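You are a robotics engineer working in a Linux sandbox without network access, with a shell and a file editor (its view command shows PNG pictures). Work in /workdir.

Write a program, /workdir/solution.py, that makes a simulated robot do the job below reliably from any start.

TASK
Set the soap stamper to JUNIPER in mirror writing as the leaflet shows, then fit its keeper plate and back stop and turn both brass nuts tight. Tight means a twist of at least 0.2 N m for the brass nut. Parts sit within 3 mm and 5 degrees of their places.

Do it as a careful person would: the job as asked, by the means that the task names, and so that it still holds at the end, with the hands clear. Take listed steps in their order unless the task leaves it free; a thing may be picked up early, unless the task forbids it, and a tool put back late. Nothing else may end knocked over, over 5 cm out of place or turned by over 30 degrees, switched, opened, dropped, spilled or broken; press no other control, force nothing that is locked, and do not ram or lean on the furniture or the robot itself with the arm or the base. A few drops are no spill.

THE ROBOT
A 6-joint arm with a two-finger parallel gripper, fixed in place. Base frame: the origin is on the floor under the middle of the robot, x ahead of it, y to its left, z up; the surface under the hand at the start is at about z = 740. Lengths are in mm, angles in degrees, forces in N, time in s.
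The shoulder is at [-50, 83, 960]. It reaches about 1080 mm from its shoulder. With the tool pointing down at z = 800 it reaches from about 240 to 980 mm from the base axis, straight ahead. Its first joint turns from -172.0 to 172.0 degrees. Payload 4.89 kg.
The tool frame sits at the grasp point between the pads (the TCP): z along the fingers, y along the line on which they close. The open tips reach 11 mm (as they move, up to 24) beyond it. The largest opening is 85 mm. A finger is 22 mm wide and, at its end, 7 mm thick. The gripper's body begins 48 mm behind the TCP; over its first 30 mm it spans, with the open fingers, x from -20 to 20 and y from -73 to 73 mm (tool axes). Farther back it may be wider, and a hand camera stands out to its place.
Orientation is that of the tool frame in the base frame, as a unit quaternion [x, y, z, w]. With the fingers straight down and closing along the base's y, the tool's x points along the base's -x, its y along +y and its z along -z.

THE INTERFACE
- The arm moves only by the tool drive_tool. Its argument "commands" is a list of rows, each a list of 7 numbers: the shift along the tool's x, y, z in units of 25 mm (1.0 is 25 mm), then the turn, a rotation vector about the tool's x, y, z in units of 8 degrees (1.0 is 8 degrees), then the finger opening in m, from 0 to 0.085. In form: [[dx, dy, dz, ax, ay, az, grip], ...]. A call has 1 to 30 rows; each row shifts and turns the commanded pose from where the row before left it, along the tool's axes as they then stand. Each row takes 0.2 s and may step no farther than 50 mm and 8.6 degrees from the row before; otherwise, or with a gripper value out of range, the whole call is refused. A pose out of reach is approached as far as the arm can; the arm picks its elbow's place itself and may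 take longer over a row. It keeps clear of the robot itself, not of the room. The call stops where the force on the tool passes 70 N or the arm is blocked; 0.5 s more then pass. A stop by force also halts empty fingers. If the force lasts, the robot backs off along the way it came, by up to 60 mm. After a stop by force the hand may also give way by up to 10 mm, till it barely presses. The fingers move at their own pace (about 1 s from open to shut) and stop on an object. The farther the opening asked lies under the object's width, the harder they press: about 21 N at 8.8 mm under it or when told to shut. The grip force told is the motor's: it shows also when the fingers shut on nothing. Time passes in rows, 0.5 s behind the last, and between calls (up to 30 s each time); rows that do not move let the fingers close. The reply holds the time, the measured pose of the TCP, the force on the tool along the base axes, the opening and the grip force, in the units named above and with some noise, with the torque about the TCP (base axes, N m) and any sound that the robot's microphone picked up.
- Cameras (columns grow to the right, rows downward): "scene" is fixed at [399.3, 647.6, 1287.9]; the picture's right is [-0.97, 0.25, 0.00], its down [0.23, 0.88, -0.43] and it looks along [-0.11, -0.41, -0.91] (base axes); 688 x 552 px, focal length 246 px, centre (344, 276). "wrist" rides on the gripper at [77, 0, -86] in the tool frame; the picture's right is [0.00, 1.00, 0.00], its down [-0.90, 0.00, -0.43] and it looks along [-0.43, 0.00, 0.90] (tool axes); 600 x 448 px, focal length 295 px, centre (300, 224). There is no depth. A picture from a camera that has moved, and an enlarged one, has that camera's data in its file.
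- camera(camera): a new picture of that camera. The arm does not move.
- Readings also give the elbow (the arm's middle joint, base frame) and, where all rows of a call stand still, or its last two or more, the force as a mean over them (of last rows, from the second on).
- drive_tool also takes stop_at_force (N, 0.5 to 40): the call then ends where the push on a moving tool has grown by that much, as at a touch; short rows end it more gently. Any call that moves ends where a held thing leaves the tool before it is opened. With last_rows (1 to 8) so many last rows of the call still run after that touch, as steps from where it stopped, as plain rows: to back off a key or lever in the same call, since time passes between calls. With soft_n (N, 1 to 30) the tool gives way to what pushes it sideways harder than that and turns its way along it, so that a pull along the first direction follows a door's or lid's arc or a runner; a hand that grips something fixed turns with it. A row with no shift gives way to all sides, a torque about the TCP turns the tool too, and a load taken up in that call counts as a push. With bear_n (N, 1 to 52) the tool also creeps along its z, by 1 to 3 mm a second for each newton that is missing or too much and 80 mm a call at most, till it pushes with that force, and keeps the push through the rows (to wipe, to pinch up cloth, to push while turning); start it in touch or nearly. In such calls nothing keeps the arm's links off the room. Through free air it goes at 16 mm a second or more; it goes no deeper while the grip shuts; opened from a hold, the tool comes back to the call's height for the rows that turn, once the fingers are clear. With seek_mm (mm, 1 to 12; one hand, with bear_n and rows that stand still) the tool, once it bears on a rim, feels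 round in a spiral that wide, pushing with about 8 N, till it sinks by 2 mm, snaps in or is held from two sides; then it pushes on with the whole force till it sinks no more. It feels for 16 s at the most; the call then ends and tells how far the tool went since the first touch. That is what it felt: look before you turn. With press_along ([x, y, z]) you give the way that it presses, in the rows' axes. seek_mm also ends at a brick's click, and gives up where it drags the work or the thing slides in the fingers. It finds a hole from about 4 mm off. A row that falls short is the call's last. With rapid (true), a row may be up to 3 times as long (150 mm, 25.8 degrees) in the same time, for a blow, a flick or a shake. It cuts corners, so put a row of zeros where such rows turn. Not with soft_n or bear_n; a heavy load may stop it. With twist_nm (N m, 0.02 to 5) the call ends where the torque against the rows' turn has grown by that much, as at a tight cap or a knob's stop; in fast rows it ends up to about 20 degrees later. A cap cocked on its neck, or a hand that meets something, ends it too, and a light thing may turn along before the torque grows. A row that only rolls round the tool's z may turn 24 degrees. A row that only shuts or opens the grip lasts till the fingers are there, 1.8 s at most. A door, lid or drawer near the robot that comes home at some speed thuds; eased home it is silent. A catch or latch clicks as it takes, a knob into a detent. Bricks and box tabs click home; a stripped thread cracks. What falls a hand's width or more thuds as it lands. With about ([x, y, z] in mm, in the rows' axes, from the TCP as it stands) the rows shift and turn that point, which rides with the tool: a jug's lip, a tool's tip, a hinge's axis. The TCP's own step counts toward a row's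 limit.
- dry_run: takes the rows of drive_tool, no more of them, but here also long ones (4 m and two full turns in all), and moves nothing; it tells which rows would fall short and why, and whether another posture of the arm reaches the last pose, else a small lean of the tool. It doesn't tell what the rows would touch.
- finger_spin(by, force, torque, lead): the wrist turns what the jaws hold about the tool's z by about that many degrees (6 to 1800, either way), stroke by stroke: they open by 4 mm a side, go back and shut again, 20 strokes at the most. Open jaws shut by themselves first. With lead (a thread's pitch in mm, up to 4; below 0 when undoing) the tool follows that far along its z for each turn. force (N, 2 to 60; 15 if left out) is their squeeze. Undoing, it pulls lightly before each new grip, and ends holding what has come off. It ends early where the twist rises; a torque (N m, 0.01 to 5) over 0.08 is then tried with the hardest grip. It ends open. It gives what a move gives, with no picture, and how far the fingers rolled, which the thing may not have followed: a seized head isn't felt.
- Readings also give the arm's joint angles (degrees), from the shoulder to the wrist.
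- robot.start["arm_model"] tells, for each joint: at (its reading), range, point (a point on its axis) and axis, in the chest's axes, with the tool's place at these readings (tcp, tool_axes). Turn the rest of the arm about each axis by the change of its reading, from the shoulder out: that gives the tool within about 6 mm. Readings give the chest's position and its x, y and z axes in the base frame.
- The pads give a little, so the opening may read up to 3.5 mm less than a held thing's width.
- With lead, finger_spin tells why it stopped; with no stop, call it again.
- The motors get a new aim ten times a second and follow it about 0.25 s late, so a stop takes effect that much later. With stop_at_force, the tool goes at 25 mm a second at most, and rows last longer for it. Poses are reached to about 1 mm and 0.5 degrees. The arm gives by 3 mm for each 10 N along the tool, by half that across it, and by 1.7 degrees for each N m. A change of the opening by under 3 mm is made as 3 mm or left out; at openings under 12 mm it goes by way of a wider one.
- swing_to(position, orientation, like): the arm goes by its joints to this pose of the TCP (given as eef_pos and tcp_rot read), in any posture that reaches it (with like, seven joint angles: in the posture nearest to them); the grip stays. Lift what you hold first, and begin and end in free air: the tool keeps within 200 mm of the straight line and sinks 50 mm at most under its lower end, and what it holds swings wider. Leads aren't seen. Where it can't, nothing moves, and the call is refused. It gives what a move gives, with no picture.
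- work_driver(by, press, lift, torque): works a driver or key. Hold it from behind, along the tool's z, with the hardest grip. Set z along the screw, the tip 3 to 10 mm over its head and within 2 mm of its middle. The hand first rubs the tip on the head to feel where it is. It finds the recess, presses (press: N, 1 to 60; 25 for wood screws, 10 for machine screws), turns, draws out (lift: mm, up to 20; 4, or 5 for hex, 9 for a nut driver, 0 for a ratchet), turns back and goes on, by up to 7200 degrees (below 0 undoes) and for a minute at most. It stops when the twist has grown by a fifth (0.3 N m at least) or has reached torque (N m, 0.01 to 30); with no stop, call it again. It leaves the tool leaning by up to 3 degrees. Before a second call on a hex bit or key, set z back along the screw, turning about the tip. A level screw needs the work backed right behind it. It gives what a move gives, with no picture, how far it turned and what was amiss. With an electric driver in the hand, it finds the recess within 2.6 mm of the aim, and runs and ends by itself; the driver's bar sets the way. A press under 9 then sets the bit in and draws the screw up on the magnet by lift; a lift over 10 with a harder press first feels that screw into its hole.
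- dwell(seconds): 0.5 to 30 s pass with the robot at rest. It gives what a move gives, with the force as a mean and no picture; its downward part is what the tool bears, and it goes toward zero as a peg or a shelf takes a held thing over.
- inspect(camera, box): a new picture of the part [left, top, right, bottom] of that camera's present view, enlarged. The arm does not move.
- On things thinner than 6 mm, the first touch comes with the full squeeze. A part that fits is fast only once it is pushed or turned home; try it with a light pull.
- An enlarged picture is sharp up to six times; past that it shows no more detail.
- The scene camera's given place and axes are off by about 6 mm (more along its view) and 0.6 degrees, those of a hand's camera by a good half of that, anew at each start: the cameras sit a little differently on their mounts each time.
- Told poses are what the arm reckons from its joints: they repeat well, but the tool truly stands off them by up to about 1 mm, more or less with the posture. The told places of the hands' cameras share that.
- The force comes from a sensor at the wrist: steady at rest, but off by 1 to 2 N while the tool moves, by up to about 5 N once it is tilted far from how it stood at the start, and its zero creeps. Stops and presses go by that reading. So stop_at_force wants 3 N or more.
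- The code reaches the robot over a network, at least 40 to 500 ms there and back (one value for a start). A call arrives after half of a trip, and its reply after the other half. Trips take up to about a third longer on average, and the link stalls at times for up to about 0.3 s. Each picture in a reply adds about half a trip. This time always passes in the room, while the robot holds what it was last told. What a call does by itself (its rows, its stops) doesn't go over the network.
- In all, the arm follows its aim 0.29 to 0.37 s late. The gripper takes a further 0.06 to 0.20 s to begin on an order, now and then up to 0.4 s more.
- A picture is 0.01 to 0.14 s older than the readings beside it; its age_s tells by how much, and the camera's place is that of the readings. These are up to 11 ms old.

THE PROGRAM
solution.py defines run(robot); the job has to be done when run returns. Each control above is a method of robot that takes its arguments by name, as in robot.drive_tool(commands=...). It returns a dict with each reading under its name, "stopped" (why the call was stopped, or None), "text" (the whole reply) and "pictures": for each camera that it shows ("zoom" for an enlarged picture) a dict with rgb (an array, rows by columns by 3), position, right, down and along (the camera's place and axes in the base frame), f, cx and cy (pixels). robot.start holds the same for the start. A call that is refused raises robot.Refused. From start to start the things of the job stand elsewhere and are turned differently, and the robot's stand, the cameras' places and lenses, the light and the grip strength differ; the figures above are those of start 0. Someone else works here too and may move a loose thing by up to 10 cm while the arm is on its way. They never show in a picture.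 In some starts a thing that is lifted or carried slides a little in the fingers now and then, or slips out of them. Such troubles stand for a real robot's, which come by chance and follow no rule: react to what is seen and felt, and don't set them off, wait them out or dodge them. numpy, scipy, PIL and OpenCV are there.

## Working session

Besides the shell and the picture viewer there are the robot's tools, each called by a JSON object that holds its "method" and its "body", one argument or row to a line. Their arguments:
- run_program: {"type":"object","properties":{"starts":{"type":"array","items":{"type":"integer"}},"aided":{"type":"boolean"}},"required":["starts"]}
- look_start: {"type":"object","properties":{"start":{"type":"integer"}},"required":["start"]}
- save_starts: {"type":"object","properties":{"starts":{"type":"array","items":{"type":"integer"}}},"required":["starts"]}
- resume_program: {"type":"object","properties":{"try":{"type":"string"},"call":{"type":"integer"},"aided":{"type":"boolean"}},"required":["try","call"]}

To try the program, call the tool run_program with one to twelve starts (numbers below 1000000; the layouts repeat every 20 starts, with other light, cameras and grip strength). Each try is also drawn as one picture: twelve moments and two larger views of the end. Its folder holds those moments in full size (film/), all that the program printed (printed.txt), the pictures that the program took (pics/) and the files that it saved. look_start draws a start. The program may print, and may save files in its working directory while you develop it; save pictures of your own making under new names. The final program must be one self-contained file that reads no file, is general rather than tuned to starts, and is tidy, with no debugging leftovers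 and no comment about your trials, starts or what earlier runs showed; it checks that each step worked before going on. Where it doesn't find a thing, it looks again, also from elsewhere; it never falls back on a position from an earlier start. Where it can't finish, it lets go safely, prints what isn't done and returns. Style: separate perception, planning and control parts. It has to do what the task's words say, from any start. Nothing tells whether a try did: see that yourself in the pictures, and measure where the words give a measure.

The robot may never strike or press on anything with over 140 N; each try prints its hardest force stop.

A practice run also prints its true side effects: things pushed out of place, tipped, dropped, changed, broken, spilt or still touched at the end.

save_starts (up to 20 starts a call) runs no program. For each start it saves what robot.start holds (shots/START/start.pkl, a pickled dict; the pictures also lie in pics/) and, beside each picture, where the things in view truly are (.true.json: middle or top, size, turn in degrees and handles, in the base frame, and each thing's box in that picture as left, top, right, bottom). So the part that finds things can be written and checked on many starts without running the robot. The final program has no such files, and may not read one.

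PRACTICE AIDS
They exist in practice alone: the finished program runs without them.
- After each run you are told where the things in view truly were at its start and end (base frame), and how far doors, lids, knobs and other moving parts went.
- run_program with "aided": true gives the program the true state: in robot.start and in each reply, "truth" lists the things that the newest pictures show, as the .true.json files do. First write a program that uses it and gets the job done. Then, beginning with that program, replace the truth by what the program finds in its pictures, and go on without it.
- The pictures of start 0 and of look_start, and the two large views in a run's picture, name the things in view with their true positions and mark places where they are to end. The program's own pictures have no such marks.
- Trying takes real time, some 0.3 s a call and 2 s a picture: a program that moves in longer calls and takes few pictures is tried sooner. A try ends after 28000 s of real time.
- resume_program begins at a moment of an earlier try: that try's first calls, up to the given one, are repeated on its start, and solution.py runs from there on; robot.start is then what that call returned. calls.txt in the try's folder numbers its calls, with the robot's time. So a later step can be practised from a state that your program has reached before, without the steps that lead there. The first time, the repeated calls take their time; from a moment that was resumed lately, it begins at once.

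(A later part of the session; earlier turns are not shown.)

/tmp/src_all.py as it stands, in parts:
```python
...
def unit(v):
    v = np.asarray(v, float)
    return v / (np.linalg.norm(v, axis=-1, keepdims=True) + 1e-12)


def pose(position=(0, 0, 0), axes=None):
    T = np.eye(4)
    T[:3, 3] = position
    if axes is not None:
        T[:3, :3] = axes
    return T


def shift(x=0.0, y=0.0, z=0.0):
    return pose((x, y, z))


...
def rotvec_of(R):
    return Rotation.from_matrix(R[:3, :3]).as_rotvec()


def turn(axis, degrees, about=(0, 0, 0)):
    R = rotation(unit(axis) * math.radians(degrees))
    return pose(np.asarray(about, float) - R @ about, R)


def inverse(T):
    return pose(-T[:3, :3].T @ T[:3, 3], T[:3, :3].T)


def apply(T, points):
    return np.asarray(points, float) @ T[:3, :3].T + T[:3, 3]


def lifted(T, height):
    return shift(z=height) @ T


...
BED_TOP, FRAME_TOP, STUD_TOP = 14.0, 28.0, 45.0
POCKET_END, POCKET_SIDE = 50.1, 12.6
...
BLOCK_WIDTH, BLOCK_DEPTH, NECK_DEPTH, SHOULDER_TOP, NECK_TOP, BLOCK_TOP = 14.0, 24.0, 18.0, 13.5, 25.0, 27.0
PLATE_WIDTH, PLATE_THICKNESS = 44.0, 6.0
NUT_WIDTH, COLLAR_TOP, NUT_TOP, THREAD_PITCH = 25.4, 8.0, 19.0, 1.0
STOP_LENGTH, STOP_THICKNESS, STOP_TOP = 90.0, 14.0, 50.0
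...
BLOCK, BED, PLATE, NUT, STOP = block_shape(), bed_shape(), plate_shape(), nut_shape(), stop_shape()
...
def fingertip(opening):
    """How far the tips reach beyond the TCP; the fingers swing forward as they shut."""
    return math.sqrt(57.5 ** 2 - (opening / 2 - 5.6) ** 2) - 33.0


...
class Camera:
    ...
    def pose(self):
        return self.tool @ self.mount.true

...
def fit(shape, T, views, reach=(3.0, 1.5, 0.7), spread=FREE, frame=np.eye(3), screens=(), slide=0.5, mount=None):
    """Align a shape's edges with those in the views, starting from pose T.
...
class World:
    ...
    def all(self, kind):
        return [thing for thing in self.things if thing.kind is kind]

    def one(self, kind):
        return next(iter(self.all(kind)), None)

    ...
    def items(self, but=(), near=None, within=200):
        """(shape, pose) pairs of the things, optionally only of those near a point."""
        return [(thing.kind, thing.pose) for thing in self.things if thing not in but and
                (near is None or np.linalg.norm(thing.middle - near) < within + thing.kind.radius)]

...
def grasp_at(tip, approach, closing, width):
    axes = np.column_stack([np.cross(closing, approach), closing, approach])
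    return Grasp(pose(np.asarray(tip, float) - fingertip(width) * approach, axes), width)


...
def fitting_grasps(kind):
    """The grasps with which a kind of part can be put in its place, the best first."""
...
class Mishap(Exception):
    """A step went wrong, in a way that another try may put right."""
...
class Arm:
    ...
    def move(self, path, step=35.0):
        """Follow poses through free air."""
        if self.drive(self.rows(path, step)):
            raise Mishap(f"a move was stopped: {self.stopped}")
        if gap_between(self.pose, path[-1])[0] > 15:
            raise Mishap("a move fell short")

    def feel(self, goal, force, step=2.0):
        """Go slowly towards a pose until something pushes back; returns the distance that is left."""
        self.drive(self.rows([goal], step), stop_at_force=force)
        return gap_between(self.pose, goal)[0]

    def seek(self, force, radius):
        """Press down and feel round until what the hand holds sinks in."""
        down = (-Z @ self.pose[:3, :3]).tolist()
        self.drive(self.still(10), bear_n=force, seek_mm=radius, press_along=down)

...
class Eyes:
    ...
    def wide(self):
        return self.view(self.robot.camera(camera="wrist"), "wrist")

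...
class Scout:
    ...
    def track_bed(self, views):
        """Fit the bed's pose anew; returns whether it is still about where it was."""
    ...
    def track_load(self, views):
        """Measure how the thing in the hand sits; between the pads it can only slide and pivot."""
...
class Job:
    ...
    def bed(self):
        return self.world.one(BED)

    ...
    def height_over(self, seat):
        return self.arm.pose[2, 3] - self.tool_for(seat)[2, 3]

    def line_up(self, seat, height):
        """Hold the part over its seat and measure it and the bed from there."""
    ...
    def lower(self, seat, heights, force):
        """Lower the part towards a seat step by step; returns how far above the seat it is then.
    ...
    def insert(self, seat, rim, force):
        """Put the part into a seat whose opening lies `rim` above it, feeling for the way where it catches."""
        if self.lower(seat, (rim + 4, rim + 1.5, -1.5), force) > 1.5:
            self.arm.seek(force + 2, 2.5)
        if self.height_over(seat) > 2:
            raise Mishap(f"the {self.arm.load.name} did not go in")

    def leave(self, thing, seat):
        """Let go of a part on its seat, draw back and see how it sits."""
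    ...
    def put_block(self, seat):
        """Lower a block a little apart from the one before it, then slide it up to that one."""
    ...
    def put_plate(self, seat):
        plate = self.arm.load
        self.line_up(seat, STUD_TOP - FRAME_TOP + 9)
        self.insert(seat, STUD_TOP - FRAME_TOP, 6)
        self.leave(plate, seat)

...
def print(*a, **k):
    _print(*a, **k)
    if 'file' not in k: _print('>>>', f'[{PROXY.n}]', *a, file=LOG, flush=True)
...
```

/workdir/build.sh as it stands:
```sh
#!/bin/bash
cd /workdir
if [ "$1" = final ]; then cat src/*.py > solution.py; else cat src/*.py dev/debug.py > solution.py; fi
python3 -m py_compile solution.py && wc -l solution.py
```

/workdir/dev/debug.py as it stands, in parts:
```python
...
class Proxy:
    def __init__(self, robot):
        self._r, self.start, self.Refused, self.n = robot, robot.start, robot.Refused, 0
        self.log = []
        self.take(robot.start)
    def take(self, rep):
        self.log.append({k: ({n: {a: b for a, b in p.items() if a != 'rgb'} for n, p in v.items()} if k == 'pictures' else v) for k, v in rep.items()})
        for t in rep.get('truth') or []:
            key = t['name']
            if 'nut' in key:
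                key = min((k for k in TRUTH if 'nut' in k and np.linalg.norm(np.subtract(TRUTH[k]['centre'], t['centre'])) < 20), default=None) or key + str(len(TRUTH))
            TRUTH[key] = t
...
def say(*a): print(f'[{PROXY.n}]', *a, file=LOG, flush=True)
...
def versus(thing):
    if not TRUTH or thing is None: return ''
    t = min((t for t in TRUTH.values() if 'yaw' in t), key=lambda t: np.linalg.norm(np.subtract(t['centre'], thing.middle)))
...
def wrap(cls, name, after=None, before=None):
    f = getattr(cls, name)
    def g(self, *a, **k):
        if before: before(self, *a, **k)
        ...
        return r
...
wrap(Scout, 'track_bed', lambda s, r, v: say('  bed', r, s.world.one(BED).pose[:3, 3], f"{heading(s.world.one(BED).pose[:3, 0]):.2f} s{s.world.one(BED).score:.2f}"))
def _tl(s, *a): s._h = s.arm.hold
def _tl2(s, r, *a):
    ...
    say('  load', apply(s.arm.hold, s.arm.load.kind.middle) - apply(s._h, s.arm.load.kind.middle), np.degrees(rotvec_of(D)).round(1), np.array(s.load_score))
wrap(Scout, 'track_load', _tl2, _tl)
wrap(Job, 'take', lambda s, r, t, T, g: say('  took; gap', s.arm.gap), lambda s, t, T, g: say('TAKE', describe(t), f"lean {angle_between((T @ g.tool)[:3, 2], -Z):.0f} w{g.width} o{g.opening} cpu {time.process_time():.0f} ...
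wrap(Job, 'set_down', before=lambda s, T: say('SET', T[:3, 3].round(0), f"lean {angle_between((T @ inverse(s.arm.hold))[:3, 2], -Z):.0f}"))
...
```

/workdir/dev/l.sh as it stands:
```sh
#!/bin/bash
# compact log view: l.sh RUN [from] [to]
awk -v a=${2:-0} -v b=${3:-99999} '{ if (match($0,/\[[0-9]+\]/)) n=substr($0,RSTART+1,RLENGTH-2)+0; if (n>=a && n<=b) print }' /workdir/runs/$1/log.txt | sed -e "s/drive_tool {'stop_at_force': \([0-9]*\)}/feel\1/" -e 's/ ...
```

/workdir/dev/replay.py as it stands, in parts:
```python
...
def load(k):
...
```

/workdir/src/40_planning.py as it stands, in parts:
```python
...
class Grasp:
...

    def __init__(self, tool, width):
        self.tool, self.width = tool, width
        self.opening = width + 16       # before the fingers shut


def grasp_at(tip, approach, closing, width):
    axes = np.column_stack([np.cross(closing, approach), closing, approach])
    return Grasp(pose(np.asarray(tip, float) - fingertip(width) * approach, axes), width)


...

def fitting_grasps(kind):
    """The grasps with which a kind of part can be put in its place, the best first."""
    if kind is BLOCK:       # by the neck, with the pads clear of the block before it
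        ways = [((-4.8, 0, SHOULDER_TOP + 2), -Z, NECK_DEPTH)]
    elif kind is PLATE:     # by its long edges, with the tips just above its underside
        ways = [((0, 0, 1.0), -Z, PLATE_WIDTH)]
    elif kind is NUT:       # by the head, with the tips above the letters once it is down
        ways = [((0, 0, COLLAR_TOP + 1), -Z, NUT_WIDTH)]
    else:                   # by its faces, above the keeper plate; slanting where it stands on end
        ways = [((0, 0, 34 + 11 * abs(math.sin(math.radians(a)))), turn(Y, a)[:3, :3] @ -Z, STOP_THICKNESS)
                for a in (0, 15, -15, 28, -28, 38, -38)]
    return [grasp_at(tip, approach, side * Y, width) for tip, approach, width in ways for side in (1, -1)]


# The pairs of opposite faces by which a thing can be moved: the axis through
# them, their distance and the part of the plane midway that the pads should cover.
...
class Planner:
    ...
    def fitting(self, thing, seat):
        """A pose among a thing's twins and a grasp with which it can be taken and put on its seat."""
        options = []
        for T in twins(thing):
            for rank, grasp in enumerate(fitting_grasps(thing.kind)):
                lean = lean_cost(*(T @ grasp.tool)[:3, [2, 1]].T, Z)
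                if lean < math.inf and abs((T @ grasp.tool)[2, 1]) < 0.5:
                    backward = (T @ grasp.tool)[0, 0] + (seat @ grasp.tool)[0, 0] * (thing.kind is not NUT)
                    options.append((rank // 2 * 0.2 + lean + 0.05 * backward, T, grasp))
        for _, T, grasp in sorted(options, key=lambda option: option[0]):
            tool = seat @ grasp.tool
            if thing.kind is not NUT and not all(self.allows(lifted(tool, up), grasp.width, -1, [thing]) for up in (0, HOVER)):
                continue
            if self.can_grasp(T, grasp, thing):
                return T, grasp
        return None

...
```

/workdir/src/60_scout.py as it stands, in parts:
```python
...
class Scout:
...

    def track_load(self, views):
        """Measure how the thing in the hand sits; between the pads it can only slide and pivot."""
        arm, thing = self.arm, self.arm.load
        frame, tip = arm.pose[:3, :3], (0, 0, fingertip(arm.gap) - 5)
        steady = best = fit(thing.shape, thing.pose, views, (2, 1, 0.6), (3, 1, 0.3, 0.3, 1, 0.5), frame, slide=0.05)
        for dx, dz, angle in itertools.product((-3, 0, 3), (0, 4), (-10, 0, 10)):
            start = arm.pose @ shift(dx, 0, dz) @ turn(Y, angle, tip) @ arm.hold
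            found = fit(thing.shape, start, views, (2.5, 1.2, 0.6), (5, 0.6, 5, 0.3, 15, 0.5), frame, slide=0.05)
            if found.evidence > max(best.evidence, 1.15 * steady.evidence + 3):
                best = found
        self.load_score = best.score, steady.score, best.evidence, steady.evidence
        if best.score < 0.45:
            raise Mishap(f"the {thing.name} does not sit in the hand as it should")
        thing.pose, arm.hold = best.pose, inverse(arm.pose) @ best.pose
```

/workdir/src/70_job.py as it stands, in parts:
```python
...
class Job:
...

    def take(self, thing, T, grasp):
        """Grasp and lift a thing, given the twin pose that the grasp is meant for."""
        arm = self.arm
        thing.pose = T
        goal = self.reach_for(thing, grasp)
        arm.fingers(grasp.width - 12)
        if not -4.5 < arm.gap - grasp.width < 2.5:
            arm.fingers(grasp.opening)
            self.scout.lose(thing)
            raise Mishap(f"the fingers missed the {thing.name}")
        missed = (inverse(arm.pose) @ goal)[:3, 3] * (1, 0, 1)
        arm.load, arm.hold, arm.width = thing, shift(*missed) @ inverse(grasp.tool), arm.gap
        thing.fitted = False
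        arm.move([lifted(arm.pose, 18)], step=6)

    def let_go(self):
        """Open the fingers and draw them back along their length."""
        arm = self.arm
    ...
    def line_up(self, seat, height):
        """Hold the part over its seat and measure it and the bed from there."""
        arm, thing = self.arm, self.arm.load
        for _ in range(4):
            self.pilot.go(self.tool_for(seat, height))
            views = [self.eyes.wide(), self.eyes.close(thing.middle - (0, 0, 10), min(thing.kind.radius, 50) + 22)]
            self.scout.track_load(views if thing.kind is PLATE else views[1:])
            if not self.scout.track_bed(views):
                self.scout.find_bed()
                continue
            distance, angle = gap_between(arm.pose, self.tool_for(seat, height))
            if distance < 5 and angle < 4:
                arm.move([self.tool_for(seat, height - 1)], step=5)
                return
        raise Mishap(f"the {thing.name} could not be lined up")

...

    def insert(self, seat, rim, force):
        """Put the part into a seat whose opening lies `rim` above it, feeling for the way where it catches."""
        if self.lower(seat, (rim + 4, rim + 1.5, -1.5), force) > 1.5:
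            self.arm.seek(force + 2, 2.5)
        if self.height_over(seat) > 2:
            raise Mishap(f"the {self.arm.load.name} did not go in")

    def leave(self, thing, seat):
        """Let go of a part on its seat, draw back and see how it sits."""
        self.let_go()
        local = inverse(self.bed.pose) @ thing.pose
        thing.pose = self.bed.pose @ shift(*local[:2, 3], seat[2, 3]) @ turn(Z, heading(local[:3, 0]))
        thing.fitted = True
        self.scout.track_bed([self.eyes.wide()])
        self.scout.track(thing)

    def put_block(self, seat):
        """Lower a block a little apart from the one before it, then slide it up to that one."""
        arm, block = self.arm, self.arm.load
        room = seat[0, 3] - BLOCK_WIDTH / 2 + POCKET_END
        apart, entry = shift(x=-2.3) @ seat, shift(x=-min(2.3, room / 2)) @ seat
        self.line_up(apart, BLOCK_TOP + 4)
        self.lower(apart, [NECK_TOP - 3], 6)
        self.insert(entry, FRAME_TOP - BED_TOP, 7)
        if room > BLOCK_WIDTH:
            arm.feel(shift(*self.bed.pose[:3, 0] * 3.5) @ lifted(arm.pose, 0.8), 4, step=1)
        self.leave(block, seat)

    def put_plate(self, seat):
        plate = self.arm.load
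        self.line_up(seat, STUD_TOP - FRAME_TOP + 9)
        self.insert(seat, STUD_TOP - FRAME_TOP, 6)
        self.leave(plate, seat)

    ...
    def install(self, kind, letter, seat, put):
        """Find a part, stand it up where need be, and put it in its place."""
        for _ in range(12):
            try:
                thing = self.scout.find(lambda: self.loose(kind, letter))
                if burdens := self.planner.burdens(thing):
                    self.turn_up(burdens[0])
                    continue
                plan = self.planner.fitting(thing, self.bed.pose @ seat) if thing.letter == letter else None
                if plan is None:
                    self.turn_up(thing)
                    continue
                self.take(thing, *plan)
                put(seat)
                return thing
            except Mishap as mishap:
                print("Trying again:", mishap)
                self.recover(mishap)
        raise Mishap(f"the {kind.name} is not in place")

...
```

```bash
cd /workdir && python3 - <<'EOF'
import re
def sub(f,a,b):
    s=open(f).read(); assert s.count(a)==1,(f,a,s.count(a)); open(f,'w').write(s.replace(a,b))
open('dev/ed.py','w').write('''def sub(f,a,b):
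    f=[p for p in __import__('glob').glob('/workdir/src/*.py')+['/workdir/dev/debug.py'] if p.split('/')[-1].startswith(f)][0]
    s=open(f).read(); assert s.count(a)==1,(f,a[:60],s.count(a)); open(f,'w').write(s.replace(a,b))
def cut(f,a,b,new):
    """replace from the start of a up to (not including) b"""
    f=[p for p in __import__('glob').glob('/workdir/src/*.py')+['/workdir/dev/debug.py'] if p.split('/')[-1].startswith(f)][0]
    s=open(f).read(); assert s.count(a)==1,(f,a[:60],s.count(a)); i=s.index(a); j=len(s) if b is None else s.index(b,i+len(a)); open(f,'w').write(s[:i]+new+s[j:])
''')
exec(open('dev/ed.py').read())
cut('60','    def track_load(self, views):',None,'''    def track_load(self, views, carried):
        """Measure how the thing in the hand sits.

        Pictures from one place tell distance badly, so each measurement leaves the thing one way to be off:
        where it still rests, across the fingers; once it has been carried, downwards, and it may have pivoted.
        """
        arm, thing = self.arm, self.arm.load
        closing, tip = arm.pose[:3, 1], apply(arm.pose, (0, 0, fingertip(arm.gap) - 5))
        across = unit(np.cross(closing, Z))
        frame = np.column_stack([across, closing, np.cross(across, closing)])
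        spread = (0.12, 0.5, 3, 0.3, 1, 0.5) if carried else (3, 1, 0.12, 0.3, 1, 0.5)
        steady = best = fit(thing.shape, thing.pose, views, (2, 1, 0.6), spread, frame, slide=0.05)
        for drop, angle in itertools.product((0, 3, 6), (-12, 0, 12)) if carried else ():
            start = shift(z=-drop) @ turn(closing, angle, tip) @ thing.pose
            found = fit(thing.shape, start, views, (2.5, 1.2, 0.6), (0.25, 0.5, 3, 0.3, 15, 0.5), frame, slide=0.05)
            if found.evidence > max(best.evidence, 1.25 * steady.evidence + 3):
                best = found
        thing.score = best.score
        if best.score < 0.45:
            raise Mishap(f"the {thing.name} does not sit in the hand as it should")
        thing.pose, arm.hold = best.pose, inverse(arm.pose) @ best.pose

    def load_views(self):
        """Pictures of the thing in the hand and of what lies under it."""
        thing = self.arm.load
        close = self.eyes.close(thing.middle - (0, 0, 10), min(thing.kind.radius, 50) + 22)
        return [close, self.eyes.wide()] if thing.kind is PLATE else [close]
''')
sub('70','''            views = [self.eyes.wide(), self.eyes.close(thing.middle - (0, 0, 10), min(thing.kind.radius, 50) + 22)]
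            self.scout.track_load(views if thing.kind is PLATE else views[1:])
            if not self.scout.track_bed(views):''','''            views = self.scout.load_views()
            self.scout.track_load(views, carried=True)
            if not self.scout.track_bed(views if len(views) > 1 else [*views, self.eyes.wide()]):''')
sub('70','''        thing.fitted = False
        arm.move([lifted(arm.pose, 18)], step=6)
''','''        thing.fitted = False
        if measure:
            self.scout.track_load(self.scout.load_views(), carried=False)
        arm.move([lifted(arm.pose, 18)], step=6)
''')
sub('70','def take(self, thing, T, grasp):','def take(self, thing, T, grasp, measure=False):')
sub('70','self.take(thing, *plan)','self.take(thing, *plan, measure=True)')
cut('70','    def insert(self, seat, rim, force):','    def leave(','''    def insert(self, seat, rim, force):
        """Put the part into a seat whose opening lies `rim` above it, feeling for the way where it catches."""
        if self.lower(seat, (rim + 4, rim + 1.5, -2), force) > 0.3 * rim:
            self.arm.seek(force + 2, 2.5)
        if self.height_over(seat) > 0.3 * rim:
            raise Mishap(f"the {self.arm.load.name} did not go in")

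''')
cut('70','    def put_block(self, seat):','    def put_plate(','''    def put_block(self, seat):
        """Lower a block a little apart from the one before it, then slide it up to that one."""
        arm, block = self.arm, self.arm.load
        row = [apply(inverse(self.bed.pose), other.middle)[0] for other in self.world.all(BLOCK) if other.fitted]
        wall = min(row) - BLOCK_WIDTH / 2 if row else POCKET_END
        play = wall + POCKET_END - BLOCK_WIDTH
        apart, entry = (shift(wall - BLOCK_WIDTH / 2 - gap, 0, BED_TOP) for gap in (2.3, min(2.3, play / 2)))
        self.line_up(apart, BLOCK_TOP + 4)
        self.lower(apart, [NECK_TOP - 3], 6)
        self.insert(entry, FRAME_TOP - BED_TOP, 7)
        if play > BLOCK_WIDTH:
            short = seat[0, 3] - apply(inverse(self.bed.pose), block.middle)[0]
            arm.feel(shift(*self.bed.pose[:3, 0] * (short + 1.5)) @ lifted(arm.pose, 0.8), 4, step=1)
        self.leave(block, seat)

''')
sub('40','''    def __init__(self, tool, width):
        self.tool, self.width = tool, width
''','''    def __init__(self, tool, width, drawback=0.0):
        self.tool, self.width, self.drawback = tool, width, drawback
''')
sub('40','''def grasp_at(tip, approach, closing, width):''','''def grasp_at(tip, approach, closing, width, drawback=0.0):''')
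sub('40','''fingertip(width) * approach, axes), width)''','''fingertip(width) * approach, axes), width, drawback)''')
cut('40','def fitting_grasps(kind):','# The pairs of opposite','''def fitting_grasps(kind):
    """The grasps with which a kind of part can be put in its place."""
    if kind is BLOCK:       # by the neck, with the pads clear of the block before it; best seen from that side
        return [grasp_at((-4.8, 0, SHOULDER_TOP + 2), -Z, way * Y, NECK_DEPTH, 0.2 * (1 + way)) for way in (-1, 1)]
    if kind is PLATE:       # by its long edges, with the tips just above its underside
        return [grasp_at((0, 0, 1.0), -Z, way * Y, PLATE_WIDTH) for way in (-1, 1)]
    if kind is NUT:         # by the head, with the tips above the letters once it is down
        return [grasp_at((0, 0, COLLAR_TOP + 1), -Z, way * Y, NUT_WIDTH) for way in (-1, 1)]
    return [grasp_at((0, 0, 34 + 11 * abs(math.sin(math.radians(slant)))), turn(Y, slant)[:3, :3] @ -Z, way * Y,
                     STOP_THICKNESS, abs(slant) / 50)       # by its faces, above the plate; slanting where it stands on end
            for slant in (0, 15, -15, 28, -28, 38, -38) for way in (-1, 1)]


''')
sub('40','for rank, grasp in enumerate(fitting_grasps(thing.kind)):','for grasp in fitting_grasps(thing.kind):')
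sub('40','(rank // 2 * 0.2 + lean','(grasp.drawback + lean')
cut('debug','def _tl(s, *a)','wrap(Scout, \'track_load\'','''def _tl(s, *a, **k): s._h = s.arm.hold
def _tl2(s, r, *a, **k):
    D = s.arm.hold @ inverse(s._h)
    say('  load', apply(s.arm.hold, s.arm.load.kind.middle) - apply(s._h, s.arm.load.kind.middle), np.degrees(rotvec_of(D)).round(1), f's{s.arm.load.score:.2f}', versus(s.arm.load)[10:])
''')
sub('debug',"lambda s, r, t, T, g: say('  took; gap', s.arm.gap), lambda s, t, T, g: say(","None, lambda s, t, T, g, **k: say(")
EOF
./build.sh
```

```text
2040 solution.py
```

{"method": "run_program", "body": {
  "starts": [18,3],
  "aided": true
}}

```text
start 18: the program ran to its end; ended at 1056 s after 386 calls; force stops 0; side effects: none; picture: runs/014_start18/film.png
truly, at the start (base frame, mm): stamp bed middle [621.0, 224.0, 762.0], turned 121.0 degrees; letter j block middle [696.0, 597.0, 763.0], turned 92.0 degrees; letter u block middle [653.0, 604.0, 763.0], turned -124.0 degrees; letter n block middle [658.0, 387.0, 763.0], turned -145.0 degrees; letter i block middle [606.0, 667.0, 754.0], turned -75.0 degrees; letter p block middle [565.0, 445.0, 754.0], turned 17.0 degrees; letter e block middle [685.0, 444.0, 763.0], turned -90.0 degrees; letter r block middle [685.0, 550.0, 763.0], turned -16.0 degrees; keeper plate middle [610.0, -50.0, 764.0], turned -90.0 degrees; back stop middle [690.0, -50.0, 776.0], turned -90.0 degrees; brass nut middle [626.0, -191.0, 749.0], turned -63.0 degrees; brass nut middle [699.0, 31.0, 758.0], turned -98.0 degrees; letter a block middle [615.0, 398.0, 763.0], turned -90.0 degrees
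truly, at the end (base frame, mm): stamp bed middle [621.0, 224.0, 762.0], turned 121.0 degrees; letter j block middle [599.0, 261.0, 768.0], turned 121.0 degrees; letter u block middle [606.0, 249.0, 768.0], turned 121.0 degrees; letter n block middle [613.0, 237.0, 768.0], turned 121.0 degrees; letter i block middle [621.0, 225.0, 768.0], turned -59.0 degrees; letter p block middle [628.0, 213.0, 768.0], turned 121.0 degrees; letter e block middle [635.0, 200.0, 768.0], turned 121.0 degrees; letter r block middle [643.0, 187.0, 768.0], turned 121.0 degrees; keeper plate middle [620.0, 225.0, 771.0], turned -59.0 degrees; back stop middle [588.0, 205.0, 769.0], turned -59.0 degrees; brass nut middle [580.0, 293.0, 783.0], turned -82.0 degrees; brass nut middle [662.0, 155.0, 783.0], turned 158.0 degrees; soap stamper leaflet middle [879.0, 247.0, 873.0], turned -98.0 degrees; fittings board middle [650.0, -50.0, 750.0], turned -90.0 degrees; letter a block middle [615.0, 398.0, 763.0], turned -90.0 degrees; letter t block middle [685.0, 490.0, 763.0], turned -90.0 degrees
Trying again: the fingers missed the block I
nut at 3.689750069015872
nut at 1.6897500690158722
nut at 1.7897500690157813
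nut at 1.889750069015804
nut at 3.8878460076476813
nut at 2.8878460076476813
nut at 3.0878460076477268
nut at 2.8878460076476813

start 3: the program ran to its end; ended at 496 s after 274 calls; force stops 0; side effects: none; picture: runs/014_start3/film.png
truly, at the start (base frame, mm): stamp bed middle [614.0, 139.0, 762.0], turned 18.0 degrees; letter j block middle [632.0, 529.0, 754.0], turned 104.0 degrees; letter u block middle [589.0, 475.0, 763.0], turned -162.0 degrees; letter n block middle [664.0, 347.0, 763.0], turned 26.0 degrees; letter i block middle [671.0, 423.0, 763.0], turned 161.0 degrees; letter p block middle [585.0, 388.0, 763.0], turned -82.0 degrees; letter e block middle [676.0, 472.0, 763.0], turned 153.0 degrees; letter r block middle [566.0, 332.0, 754.0], turned -76.0 degrees; keeper plate middle [590.0, -131.0, 764.0], turned -95.0 degrees; back stop middle [670.0, -138.0, 776.0], turned -95.0 degrees; brass nut middle [635.0, -231.0, 758.0], turned -85.0 degrees; brass nut middle [650.0, -292.0, 749.0], turned -18.0 degrees; fittings board middle [630.0, -134.0, 750.0], turned -95.0 degrees; face cloth middle [611.0, -457.0, 760.0], its own corners [[631.0, -383.0, 745.0], [555.0, -446.0, 743.0], [589.0, -600.0, 743.0], [708.0, -396.0, 745.0]], 35% lying open
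truly, at the end (base frame, mm): stamp bed middle [614.0, 139.0, 762.0], turned 18.0 degrees; letter j block middle [655.0, 152.0, 768.0], turned 18.0 degrees; letter u block middle [641.0, 148.0, 768.0], turned 18.0 degrees; letter n block middle [628.0, 143.0, 768.0], turned -162.0 degrees; letter i block middle [615.0, 139.0, 768.0], turned 18.0 degrees; letter p block middle [601.0, 134.0, 768.0], turned 18.0 degrees; letter e block middle [588.0, 130.0, 768.0], turned 18.0 degrees; letter r block middle [573.0, 125.0, 768.0], turned 18.0 degrees; keeper plate middle [590.0, -131.0, 764.0], turned -95.0 degrees; back stop middle [670.0, -138.0, 776.0], turned -95.0 degrees; brass nut middle [635.0, -231.0, 758.0], turned -85.0 degrees; brass nut middle [650.0, -292.0, 749.0], turned -18.0 degrees
Trying again: the fingers missed the block J
Trying again: the block E slipped from the fingers
Trying again: the back stop cannot be reached
Trying again: the back stop cannot be reached
Trying again: the back stop cannot be reached
Trying again: the back stop cannot be reached
Trying again: the back stop cannot be reached
Trying again: the back stop cannot be reached
Trying again: the back stop cannot be reached
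Trying again: the back stop cannot be reached
Trying again: the back stop cannot be reached
Trying again: the back stop cannot be reached
Trying again: the back stop cannot be reached
Trying again: the back stop cannot be reached
    self.install(PLATE, None, PLATE_SEAT, self.put_plate)
    ~~~~~~~~~~~~^^^^^^^^^^^^^^^^^^^^^^^^^^^^^^^^^^^^^^^^^
  File "solution.py", line 1937, in install
    raise Mishap(f"the {kind.name} is not in place")
<run_path>.Mishap: the keeper plate is not in place
```

```bash
cd /workdir; W=230 dev/l.sh 014_start18 | awk '/TAKE keeper/{p=1} p' | grep -v 'feel[0-9] stop= ' | sed -e 's/mean force.*| the tool/tool/' | head -90
```

```text
[277] TAKE keeper plate [610.8 -50.4 764. ] tilt 0 s0.86 ~keeper pl d=[ 0.83 -0.4 -0.04] tilt 0 dyaw -179.9 lean 0 w44.0 o60.0 cpu 53
[279] track keeper plate [610. -51. 763.9] tilt 0 s0.81 ~keeper pl d=[-0.03 -1.04 -0.1 ] tilt 0 dyaw -179.6 
[285] load [ 0.51 -0.52 0.04] [0. 0.1 0.2] s0.78 d=[ 0.13 -1.27 -0.25] tilt 0 dyaw -179.7
[291] load [ 0. 0.1 -0.02] [ 0. -0. 0.] s0.81 d=[ 1.05 -0.77 -0.26] tilt 0 dyaw 180.0
[291] bed True [620.68 223.84 740.29] 120.80 s0.78
[293] at [ 0.06 -0.29 49.57] r[0. 0.3 0.1]
[294] at [ 0.79 0.56 46.17] r[0. 0.3 0.1]
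[295] at [-0.36 -0.15 27.57] r[0. 0.3 0.1]
[298] bed True [621.46 223.66 740.36] 120.92 s0.96
[299] track keeper plate [621. 224.6 771.4] tilt 0 s0.80 ~keeper pl d=[-0.01 -0.41 0.37] tilt 0 dyaw 179.7 [ 1.04 -0.08 28.01] r[-0. 0.1 -0.2]
[299] TAKE nut [ 625.7 -191.7 749.6] tilt 0 s0.91 ~brass nut d=[-0.29 -0.73 0.64] tilt 0 dyaw 69.0 lean 0 w25.4 o41.4 cpu 54
[301] track nut [ 626.3 -192. 749.7] tilt 0 s0.87 ~brass nut d=[ 0.32 -1.05 0.68] tilt 0 dyaw 77.6 
[306] load [-1.49 -0.66 -0.02] [-0. -0.3 0. ] s0.89 d=[ 0.84 -0.64 -0.47] tilt 0 dyaw 75.7
[311] load [ 0.02 -0. -0.02] [-0. -0.1 -0. ] s0.88 d=[ 0.93 -0.22 -0.18] tilt 0 dyaw 76.2
[312] bed True [621.75 223.93 740.12] 120.88 s0.87
[314] at [80.35 -0.41 49.29] r[ -0.2 -0.2 -91.7]
[315] at [80.73 0.16 46.19] r[ -0.2 -0. -91.7]
[316] at [79.78 0.33 41.09] r[ 0.1 -0.1 -91.7]
[317] finger_spin {'by': 1800, 'lead': 1.0} stop= F=[1.1, -0.4, 0.0] gap=38.4
[317] mean force: [1.21, -0.5, 0.23] | fingers rolled: 1060.0 | strokes: 7
>>> [317] nut at 3.689750069015872
[318] finger_spin {'by': 1800, 'lead': 1.0} stop= F=[-0.1, -1.5, 0.4] gap=38.4
[318] mean force: [0.07, -1.41, 0.38] | fingers rolled: 900.0 | strokes: 6
>>> [318] nut at 1.6897500690158722
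[319] finger_spin {'by': 1800, 'lead': 1.0} stop=o hard, or the strokes slip, at ab F=[0.9, -1.3, 0.2] gap=38.9
[319] mean force: [0.88, -1.5, 0.17] | fingers rolled: 273.0 | strokes: 6 | stopped: it turns too hard, or the strokes slip, at about 0.41 N m
>>> [319] nut at 1.7897500690157813
[320] finger_spin {'by': 1800, 'lead': 1.0} stop=o hard, or the strokes slip, at ab F=[0.6, -0.8, 0.3] gap=39.6
[320] mean force: [0.64, -0.54, 0.16] | fingers rolled: 37.0 | strokes: 4 | stopped: it turns too hard, or the strokes slip, at about 0.47 N m
>>> [320] nut at 1.889750069015804
[323] bed True [621.02 223.49 740.24] 121.10 s0.87
[324] track nut [579.9 292.1 783.8] tilt 0 s0.86 ~brass nut d=[-0.15 0.11 0.78] tilt 0 dyaw -127.0 [80.02 -0.19 34.05] r[-0. 0. 30.9]
[324] TAKE nut [697.9 30.8 758.6] tilt 0 s0.87 ~brass nut d=[-1.1 -0.23 0.63] tilt 0 dyaw 96.7 lean 0 w25.4 o41.4 cpu 55
[326] track nut [699.2 30.9 758.7] tilt 0 s0.85 ~brass nut d=[ 0.24 -0.12 0.68] tilt 0 dyaw 147.2 
[331] load [-0.75 -0.69 -0.02] [-0. -0.1 0. ] s0.87 d=[ 0.22 -0.48 0.61] tilt 0 dyaw 147.1
[335] load [ 0.02 -0. -0.11] [-0. -0.2 0. ] s0.89 d=[ 0.38 -0.29 0.58] tilt 0 dyaw 147.5
[336] bed True [620.94 223.57 740.32] 121.19 s0.86
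[338] at [-80. 0.15 49.19] r[ -0.3 0.2 -106.7]
[339] at [-80.17 0.05 46.19] r[ -0.4 0.1 -106.7]
[340] feel4 stop=row 3F=[1.0, -1.4, -1.6] gap=25.9
[340] at [-79.78 -0.46 42.59] r[ -0.3 0.2 -106.7]
[341] at [-79.78 -0.46 41.59] r[ -0.3 0.2 -106.7]
[342] finger_spin {'by': 1800, 'lead': 1.0} stop= F=[0.5, -0.9, 0.0] gap=38.9
[342] mean force: [0.72, -1.05, -0.01] | fingers rolled: 1060.0 | strokes: 7
>>> [342] nut at 3.8878460076476813
[343] finger_spin {'by': 1800, 'lead': 1.0} stop= F=[0.6, -0.7, 0.5] gap=39.6
[343] mean force: [0.66, -0.55, 0.53] | fingers rolled: 900.0 | strokes: 6
>>> [343] nut at 2.8878460076476813
[344] finger_spin {'by': 1800, 'lead': 1.0} stop= F=[0.5, -0.9, 0.7] gap=38.4
[344] mean force: [0.4, -0.78, 0.61] | fingers rolled: 606.0 | strokes: 11
>>> [344] nut at 3.0878460076477268
[345] finger_spin {'by': 1800, 'lead': 1.0} stop=o hard, or the strokes slip, at ab F=[0.4, -1.3, -0.2] gap=38.9
[345] mean force: [0.21, -1.4, -0.06] | fingers rolled: 66.0 | strokes: 4 | stopped: it turns too hard, or the strokes slip, at about 0.53 N m
>>> [345] nut at 2.8878460076476813
[348] bed True [620.81 223.35 740.22] 121.15 s0.87
[349] track nut [662. 154.9 783.8] tilt 0 s0.87 ~brass nut d=[ 0. -0.1 0.77] tilt 0 dyaw -138.5 [-79.88 0.16 34.05] r[ -0. 0. -101.6]
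[349] TAKE back stop [690.2 -50.4 775.7] tilt 0 s0.82 ~back stop d=[ 0.25 -0.41 -0.25] tilt 0 dyaw -179.7 lean 0 w14.0 o30.0 cpu 55
[351] track back stop [690.4 -50.2 775.7] tilt 0 s0.91 ~back stop d=[ 0.39 -0.16 -0.27] tilt 0 dyaw -179.8 
[356] load [ 0.07 -0.92 0.01] [ 0.1 -0.6 0.1] s0.85 d=[ 0.18 -0.53 -0.41] tilt 0 dyaw 179.4
[361] load [ 0.02 0.07 -0.14] [ 0.1 0.1 -0.1] s0.84 d=[-0.29 -0.78 -0.67] tilt 1 dyaw -179.6
[362] bed True [620.74 223.6 740.41] 121.16 s0.80
[364] at [-0.37 37.67 18.07] r[-0.3 0.2 -0.4]
[365] at [ 0.12 35.98 15.67] r[-0.3 0.2 -0.4]
[366] at [-0.05 37.48 3.57] r[-0.4 0.4 -0.2]
[369] bed True [621. 223.52 740.32] 121.16 s0.81
[370] track back stop [588.7 204.5 769.2] tilt 0 s0.87 ~back stop d=[ 0.71 -0.53 0.22] tilt 0 dyaw -179.9 [ 0.4 37.49 4.01] r[ 0. 0. -0.1]
[372] track nut [579.8 292.3 783.9] tilt 0 s0.87 ~brass nut d=[-0.18 -0.72 0.92] tilt 0 dyaw -70.0 [80.16 -0.35 34.09] r[-0. 0. 87.9]
[376] finger_spin {'by': 720, 'lead': 1.0, 'torque': 0.3} stop=t the wrist rose to the torque ask F=[-0.3, -1.8, -0.1] gap=38.4
[376] mean force: [-0.19, -1.67, -0.11] | fingers rolled: 0.0 | strokes: 2 | stopped: the twist at the wrist rose to the torque asked for
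[380] track nut [661.9 154.9 783.9] tilt 0 s0.87 ~brass nut d=[-0.11 -0.12 0.88] tilt 0 dyaw 28.5 [-79.89 0.52 34.07] r[ 0. 0. 65.3]
[384] finger_spin {'by': 720, 'lead': 1.0, 'torque': 0.3} stop=t the wrist rose to the torque ask F=[0.4, -1.4, 0.2] gap=39.6
[384] mean force: [0.29, -1.56, 0.13] | fingers rolled: 8.0 | strokes: 2 | stopped: the twist at the wrist rose to the torque asked for
[386] end; cpu 56
```

```bash
cd /workdir && for r in 014_start18 014_start3; do W=130 dev/l.sh $r | grep -E ' load |Trying|missed|lose|seek|stop=row' | head -42; echo; done
```

```text
[92] dismissed 28
[99] load [ 0.33 -0.62 -0.03] [0. 0.7 0. ] s0.87 d=[ 0.31 -0.52 -0.28] tilt 0 dyaw 0.4
[104] load [ 0.04 -0.05 -0.04] [ 0. 0.4 -0. ] s0.90 d=[ 0.64 -0.66 -0.03] tilt 0 dyaw -0.0
[111] feel4 stop=row 5F=[1.0, -1.9, 3.4] gap=18.0
[122] load [-1.11 -0.66 -0.02] [-0. 0.4 -0. ] s0.86 d=[ 0.49 0.11 -0.29] tilt 0 dyaw 0.1
[127] load [ 0.04 -0.01 0.05] [ 0. 0.5 -0. ] s0.86 d=[-0.01 -1.29 0.07] tilt 1 dyaw 0.3
[133] feel7 stop=row 9F=[0.9, -0.6, 0.9] gap=18.0
[145] load [-0.44 -0.7 -0.01] [-0. 0.5 0. ] s0.86 d=[ 0.68 -0.06 -0.25] tilt 0 dyaw -0.4
[150] load [ 0.02 -0.01 0.04] [-0. 0.2 -0. ] s0.83 d=[-0.26 -0.46 -0.2 ] tilt 0 dyaw 0.1
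[156] feel7 stop=row 5F=[-0.1, -0.6, 1.0] gap=18.0
[157] feel7 stop=row 4F=[0.7, -0.4, 0.3] gap=18.0
[158] drive_tool {'bear_n': 9, 'seek_mm': 2.5, 'press_along': [0.012406451354704445, -0.002481290270940889, 0.9999199583783567]} s
[159] feel4 stop=row 4F=[1.0, -1.6, -0.1] gap=18.0
[170] lose block I [606.5 665.9 753.7] tilt 0 s0.86 ~letter i d=[-67.51 -1.07 -0.26] tilt 0 dyaw -176.4
>>> [170] Trying again: the fingers missed the block I
[181] load [ 0.39 -0.69 -0.02] [-0.1 0.5 0. ] s0.86 d=[-0.23 -0.49 -0.41] tilt 0 dyaw 179.5
[186] load [ 0.03 -0.06 0.01] [-0. 0.4 -0. ] s0.92 d=[-0.2 -0.64 -0.25] tilt 0 dyaw -180.0
[192] feel7 stop=row 5F=[0.6, -1.0, 0.7] gap=18.0
[194] feel4 stop=row 5F=[0.7, -1.7, 3.1] gap=18.0
[206] load [ 0.07 -0.75 -0.02] [-0.1 0.2 0.2] s0.86 d=[-0.33 0.04 -0.1 ] tilt 0 dyaw -0.0
[213] load [ 0.02 -0.01 0.02] [-0.1 0.4 0.1] s0.89 d=[ 0.15 -0.53 -0.28] tilt 1 dyaw 0.1
[219] feel7 stop=row 6F=[1.0, -1.0, 0.1] gap=18.0
[233] load [-0.64 -0.73 -0. ] [ 0.1 0.6 -0.1] s0.93 d=[ 0.06 0.28 -0.23] tilt 0 dyaw -0.3
[239] load [ 0.03 -0. -0.01] [ 0.1 0.5 -0.1] s0.89 d=[-0.16 -0.48 0.03] tilt 0 dyaw 0.3
[245] feel7 stop=row 5F=[0.3, -1.3, 0.3] gap=18.0
[247] feel4 stop=row 5F=[-1.4, -0.6, 3.6] gap=18.0
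[259] load [-0.64 -0.76 0. ] [ 0.1 0.1 -0.2] s0.86 d=[ 0.22 -0.25 -0.31] tilt 0 dyaw -0.2
[265] load [ 0.02 -0.01 0.01] [ 0.1 0.6 -0.2] s0.87 d=[ 0.36 -0.61 0.02] tilt 0 dyaw 0.0
[271] feel7 stop=row 5F=[0.1, -0.9, 1.2] gap=18.0
[272] feel7 stop=row 4F=[0.4, -0.5, 1.0] gap=18.0
[273] drive_tool {'bear_n': 9, 'seek_mm': 2.5, 'press_along': [0.01066114266194969, -0.0014822124517831496, 0.9999420698637446]} s
[285] load [ 0.51 -0.52 0.04] [0. 0.1 0.2] s0.78 d=[ 0.13 -1.27 -0.25] tilt 0 dyaw -179.7
[291] load [ 0. 0.1 -0.02] [ 0. -0. 0.] s0.81 d=[ 1.05 -0.77 -0.26] tilt 0 dyaw 180.0
[306] load [-1.49 -0.66 -0.02] [-0. -0.3 0. ] s0.89 d=[ 0.84 -0.64 -0.47] tilt 0 dyaw 75.7
[311] load [ 0.02 -0. -0.02] [-0. -0.1 -0. ] s0.88 d=[ 0.93 -0.22 -0.18] tilt 0 dyaw 76.2
[331] load [-0.75 -0.69 -0.02] [-0. -0.1 0. ] s0.87 d=[ 0.22 -0.48 0.61] tilt 0 dyaw 147.1
[335] load [ 0.02 -0. -0.11] [-0. -0.2 0. ] s0.89 d=[ 0.38 -0.29 0.58] tilt 0 dyaw 147.5
[340] feel4 stop=row 3F=[1.0, -1.4, -1.6] gap=25.9
[356] load [ 0.07 -0.92 0.01] [ 0.1 -0.6 0.1] s0.85 d=[ 0.18 -0.53 -0.41] tilt 0 dyaw 179.4
[361] load [ 0.02 0.07 -0.14] [ 0.1 0.1 -0.1] s0.84 d=[-0.29 -0.78 -0.67] tilt 1 dyaw -179.6

[65] dismissed 12
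[72] lose block J [632.7 528. 753.7] tilt 0 s0.90 ~letter u d=[43.65 53.04 -9.34] tilt 0 dyaw -93.6
>>> [72] Trying again: the fingers missed the block J
[83] load [ 0.98 -0.21 -0.01] [0.1 0.5 0.1] s0.86 d=[ 0.29 -0.68 0.06] tilt 0 dyaw 0.2
[88] load [ 0.03 -0.05 3.35] [ 0. -0.8 0. ] s0.82 d=[ 0.47 -0.94 0.67] tilt 1 dyaw -0.6
[107] load [-0.04 -0.17 -0.01] [0. 0.3 0.1] s0.84 d=[ 0.85 -0.15 -0.33] tilt 0 dyaw -0.2
[113] load [ 0.02 -0.04 -0. ] [ 0. -0.2 0. ] s0.82 d=[-0.23 -0.97 -0.01] tilt 1 dyaw -0.3
[132] load [ 0.05 -0.28 -0.01] [-0. 0.7 0.2] s0.80 d=[ 0.62 -0.48 -0.63] tilt 0 dyaw -179.5
[138] load [ 0.01 0.05 -0.02] [0. 0. 0.1] s0.82 d=[ 0.45 -1.07 0.22] tilt 1 dyaw -180.0
[157] load [ 0.6 -0.32 -0.01] [0. 0.6 0.1] s0.88 d=[ 0.78 -1.44 -0.51] tilt 0 dyaw 0.4
[163] load [ 0.02 0.05 -0. ] [ 0. -0.1 0. ] s0.82 d=[ 0.39 -1.04 0.16] tilt 0 dyaw 0.7
[183] load [ 0.17 -0.29 -0.01] [-0.1 0.5 0.2] s0.84 d=[ 0.13 0.18 -0.63] tilt 0 dyaw -0.4
[189] load [ 0. 0.02 -0.01] [-0. -0.1 0. ] s0.82 d=[-0.01 -1.04 -0.38] tilt 0 dyaw -0.4
[196] feel4 stop=row 4F=[-0.9, 0.1, 0.3] gap=18.0
[207] load [ 0.33 -0.29 -0.01] [0. 0.4 0. ] s0.85 d=[ 0.79 -1.02 -0.53] tilt 0 dyaw 0.0
[210] drive_tool {} stop=row 13: the held thing left the to F=[0.1, 0.5, -0.1] gap=5.6
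>>> [210] Trying again: the block E slipped from the fingers
[210] lose block E [637.1 326.4 810.9] tilt 1 s0.85 ~letter e d=[ -5.89 -28.57 47.87] tilt 0 dyaw -10.5
[221] load [ 0.74 -0.25 -0.01] [-0. 0.2 0.2] s0.87 d=[ 0.45 -1.59 -0.15] tilt 0 dyaw -0.1
[226] load [ 0.01 -0. -0.02] [-0.1 -0. 0.1] s0.87 d=[-0.57 -1.57 -0.55] tilt 1 dyaw -0.3
[233] feel4 stop=row 5F=[-1.4, 0.3, 0.4] gap=18.0
[246] load [ 0.13 -0.29 0.01] [-0.1 0.3 0.1] s0.85 d=[ 0.63 -0.6 -0.18] tilt 0 dyaw 0.0
[252] load [-0. 0.01 0.07] [ 0. -0. -0.] s0.82 d=[ 0.43 -0.78 0.22] tilt 0 dyaw -0.2
[258] feel7 stop=row 9F=[0.6, 0.4, 0.6] gap=18.0
>>> [262] Trying again: the back stop cannot be reached
>>> [263] Trying again: the back stop cannot be reached
>>> [264] Trying again: the back stop cannot be reached
>>> [265] Trying again: the back stop cannot be reached
>>> [266] Trying again: the back stop cannot be reached
>>> [267] Trying again: the back stop cannot be reached
>>> [268] Trying again: the back stop cannot be reached
>>> [269] Trying again: the back stop cannot be reached
>>> [270] Trying again: the back stop cannot be reached
>>> [271] Trying again: the back stop cannot be reached
>>> [272] Trying again: the back stop cannot be reached
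>>> [273] Trying again: the back stop cannot be reached
```

```bash
cd /workdir && W=330 dev/l.sh 014_start18 104 276 | grep -E ' at |stop=row|tool went|track b.* r\[' | sed -e 's/mean force.*| the tool went since the first touch//' -e 's/ gap=.*//' -e "s/drive_tool {'bear.*}/SEEK/" -e 's/track block \(.\).*dyaw [-0-9.]* /==> \1 /' -e 's/stopped in row 10//' | cut -c1-70 | awk '{printf "%s%s", $0, (/==>/?"\n\n":" ; ")}'; grep -E 'stop|plate' runs/014_start3/log.txt | grep -v drive_tool | head -8 | cut -c1-170; python3 -c "
import pickle
r=pickle.load(open('runs/014_start18/replies.pkl','rb'))
print({k:v for k,v in r[376].items() if k not in ('truth','text','chest axes')}); print(r[317]['t']-r[316]['t'], r[318]['t']-r[317]['t'])"
```

```text
[107] at [40.98 0.04 35.55] r[-0.1 -0.2 0. ] ; [108] at [41.01 -0.09 32.25] r[-0.1 -0.2 0. ] ; [109] at [40.84 0.01 29.45] r[-0.1 -0.2 0. ] ; [110] at [40.3 0.21 13.96] r[-0.1 -0.3 0. ] ; [111] feel4 stop=row 5F=[1.0, -1.9, 3.4] ; [111] at [42.9 -0.03 14.05] r[-0.1 -0.2 0. ] ; [115] ==> J [42.73 -0.03 14.05] r[ 0. -0. 0.1]

[130] at [26.52 0.13 35.1 ] r[ 0.3 -0.1 -0.1] ; [131] at [26.43 0.18 32.6 ] r[ 0.3 -0.1 -0.1] ; [132] at [26.59 0.45 29.6 ] r[ 0.3 -0.1 -0.1] ; [133] feel7 stop=row 9F=[0.9, -0.6, 0.9] ; [133] at [25.9 -0.3 14. ] r[ 0.3 -0.1 -0.1] ; [134] at [29.03 -0.17 15.19] r[ 0.4 0.1 -0.1] ; [138] ==> U [29.26 -0.03 14.02] r[-0. 0. -1.]

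[153] at [13.1 -0.13 36.64] r[-0.2 -0. -0.4] ; [154] at [12.65 -0.1 31.84] r[-0.2 -0. -0.4] ; [155] at [12.72 0.21 29.84] r[-0.2 -0. -0.4] ; [156] feel7 stop=row 5F=[-0.1, -0.6, 1.0] ; [156] at [13.5 -0.25 26.14] r[-0.2 -0. -0.4] ; [157] feel7 stop=row 4F=[0.7, -0.4, 0.3] ; [157] at [13.46 -0.11 25.94] r[-0.2 -0. -0.4] ; [158] SEEK stop=row 10: it sank and bears again, o F=[0.9, -0.4, 0.8] ; [158] : [-0.8, -0.6, -0.1] | : it sank and bears again, or is held fro ; [158] at [12.88 0.31 14.12] r[-0.7 0.3 0.1] ; [159] feel4 stop=row 4F=[1.0, -1.6, -0.1] ; [159] at [14.73 0.1 14.71] r[-0.7 0.5 0.1] ; [163] ==> N [14.32 0.17 14.02] r[0. 0. 0.1]

[189] at [-1.82 -0.49 36.59] r[ 0.3 -0.2 0. ] ; [190] at [-1.72 0.85 31.69] r[ 0.3 -0.2 0. ] ; [191] at [-2.56 -0.16 29.69] r[ 0.3 -0.2 0. ] ; [192] feel7 stop=row 5F=[0.6, -1.0, 0.7] ; [192] at [-2.69 0.03 25.59] r[ 0.3 -0.2 0. ] ; [193] at [-1.85 -0.05 14.09] r[ 0.2 -0.3 0. ] ; [194] feel4 stop=row 5F=[0.7, -1.7, 3.1] ; [194] at [ 0.91 -0.1 14.18] r[ 0.2 -0.1 0. ] ; [198] ==> I [ 0.57 -0.51 14.02] r[ 0. -0. -0.]

[216] at [-16.33 0.29 35.22] r[ 0.1 0.2 -0.4] ; [217] at [-15.25 -0.23 32.02] r[ 0.1 0.2 -0.4] ; [218] at [-15.32 0.04 29.52] r[ 0.1 0.2 -0.4] ; [219] feel7 stop=row 6F=[1.0, -1.0, 0.1] ; [219] at [-15.3 0.26 25.52] r[ 0.1 0.2 -0.4] ; [220] at [-15.4 0.09 14.12] r[ 0.1 0.2 -0.4] ; [221] at [-12.79 0.17 14.02] r[ 0.1 0.2 -0.4] ; [225] ==> P [-13.47 -0.02 13.98] r[ 0. -0. -0.]

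[242] at [-29.89 0.47 35.71] r[ 0. 0.3 -0.2] ; [243] at [-29.12 0.01 32.41] r[ 0. 0.3 -0.2] ; [244] at [-30.44 -0.25 29.21] r[ 0. 0.3 -0.2] ; [245] feel7 stop=row 5F=[0.3, -1.3, 0.3] ; [245] at [-30.72 -0.07 25.71] r[ 0.2 0.2 -0.2] ; [246] at [-29.64 -0.26 14.31] r[ 0. 0.3 -0.2] ; [247] feel4 stop=row 5F=[-1.4, -0.6, 3.6] ; [247] at [-27.82 -0.22 14.11] r[ 0.1 0.2 -0.1] ; [251] ==> E [-28.24 -0.56 14.01] r[ 0. 0. -0.2]

[268] at [-44.78 -0.25 35.62] r[ 0.1 -0. 0. ] ; [269] at [-42.23 0.32 31.82] r[ 0.1 -0. 0. ] ; [270] at [-43.15 -0.64 29.82] r[ 0.1 -0. 0. ] ; [271] feel7 stop=row 5F=[0.1, -0.9, 1.2] ; [271] at [-43.14 -0.42 26.12] r[ 0.1 -0. 0. ] ; [272] feel7 stop=row 4F=[0.4, -0.5, 1.0] ; [272] at [-43.08 -0.33 26.02] r[ 0.1 -0. 0. ] ; [273] SEEK stop=row 10: it sank and bears again, o F=[1.1, -1.0, 1.7] ; [273] : [-0.5, -0.2, -12.0] | : it sank and bears again, or is held fr ; [273] at [-42.74 -0.08 13.84] r[-0.1 -0.2 0.1] ; [29]   glance back stop [ 669.8 -140.   775.5] tilt 0 s0.77 ~back stop d=[-0.18 -1.98 -0.47] tilt 0 dyaw 179.9 
[30]   glance back stop [ 583.9 -125.6  755.3] tilt 90 s0.74 ~keeper pl d=[-6.07  5.43 -8.67] tilt 0 dyaw -0.2 
[34] examine [ 670. -140.  776.] -> back stop [ 669.9 -139.4  775.7] tilt 0 s0.81 ~back stop d=[-0.12 -1.38 -0.28] tilt 0 dyaw 179.8
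[38] examine [ 584. -126.  755.] -> back stop [ 594.4 -144.3  750.6] tilt 25 s0.74 ~keeper pl d=[  4.36 -13.31 -13.37] tilt 0 dyaw 180.0
[65]    keeper plate [ 589.4 -132.3  763.8] tilt 0 s0.86 ~keeper pl d=[-0.64 -1.34 -0.2 ] tilt 0 dyaw -0.2 sure
>>> [262] Trying again: the back stop cannot be reached
>>> [263] Trying again: the back stop cannot be reached
>>> [264] Trying again: the back stop cannot be reached
{'stopped': 'the twist at the wrist rose to the torque asked for', 't': 1030.8, 'eef_pos': [580.1, 292.8, 807.6], 'tcp_rot': [-0.182, 0.983, 0.0, 0.001], 'force': [-0.3, -1.8, -0.1], 'mean force': [-0.19, -1.67, -0.11], 'wrist_torque': [0.24, -0.07, -0.04], 'finger_gap': 38.4, 'gripper_force': 0.1, 'joint angles': [16.4, 29.3, 0.0, 106.5, 135.9, 90.0, -4.6], 'elbow': [258.1, 65.1, 1331.0], 'chest position': [-0.0, -0.1, 959.9], 'fingers rolled': 0.0, 'strokes': 2, 'pictures': {}}
65.70000000000005 63.799999999999955
```

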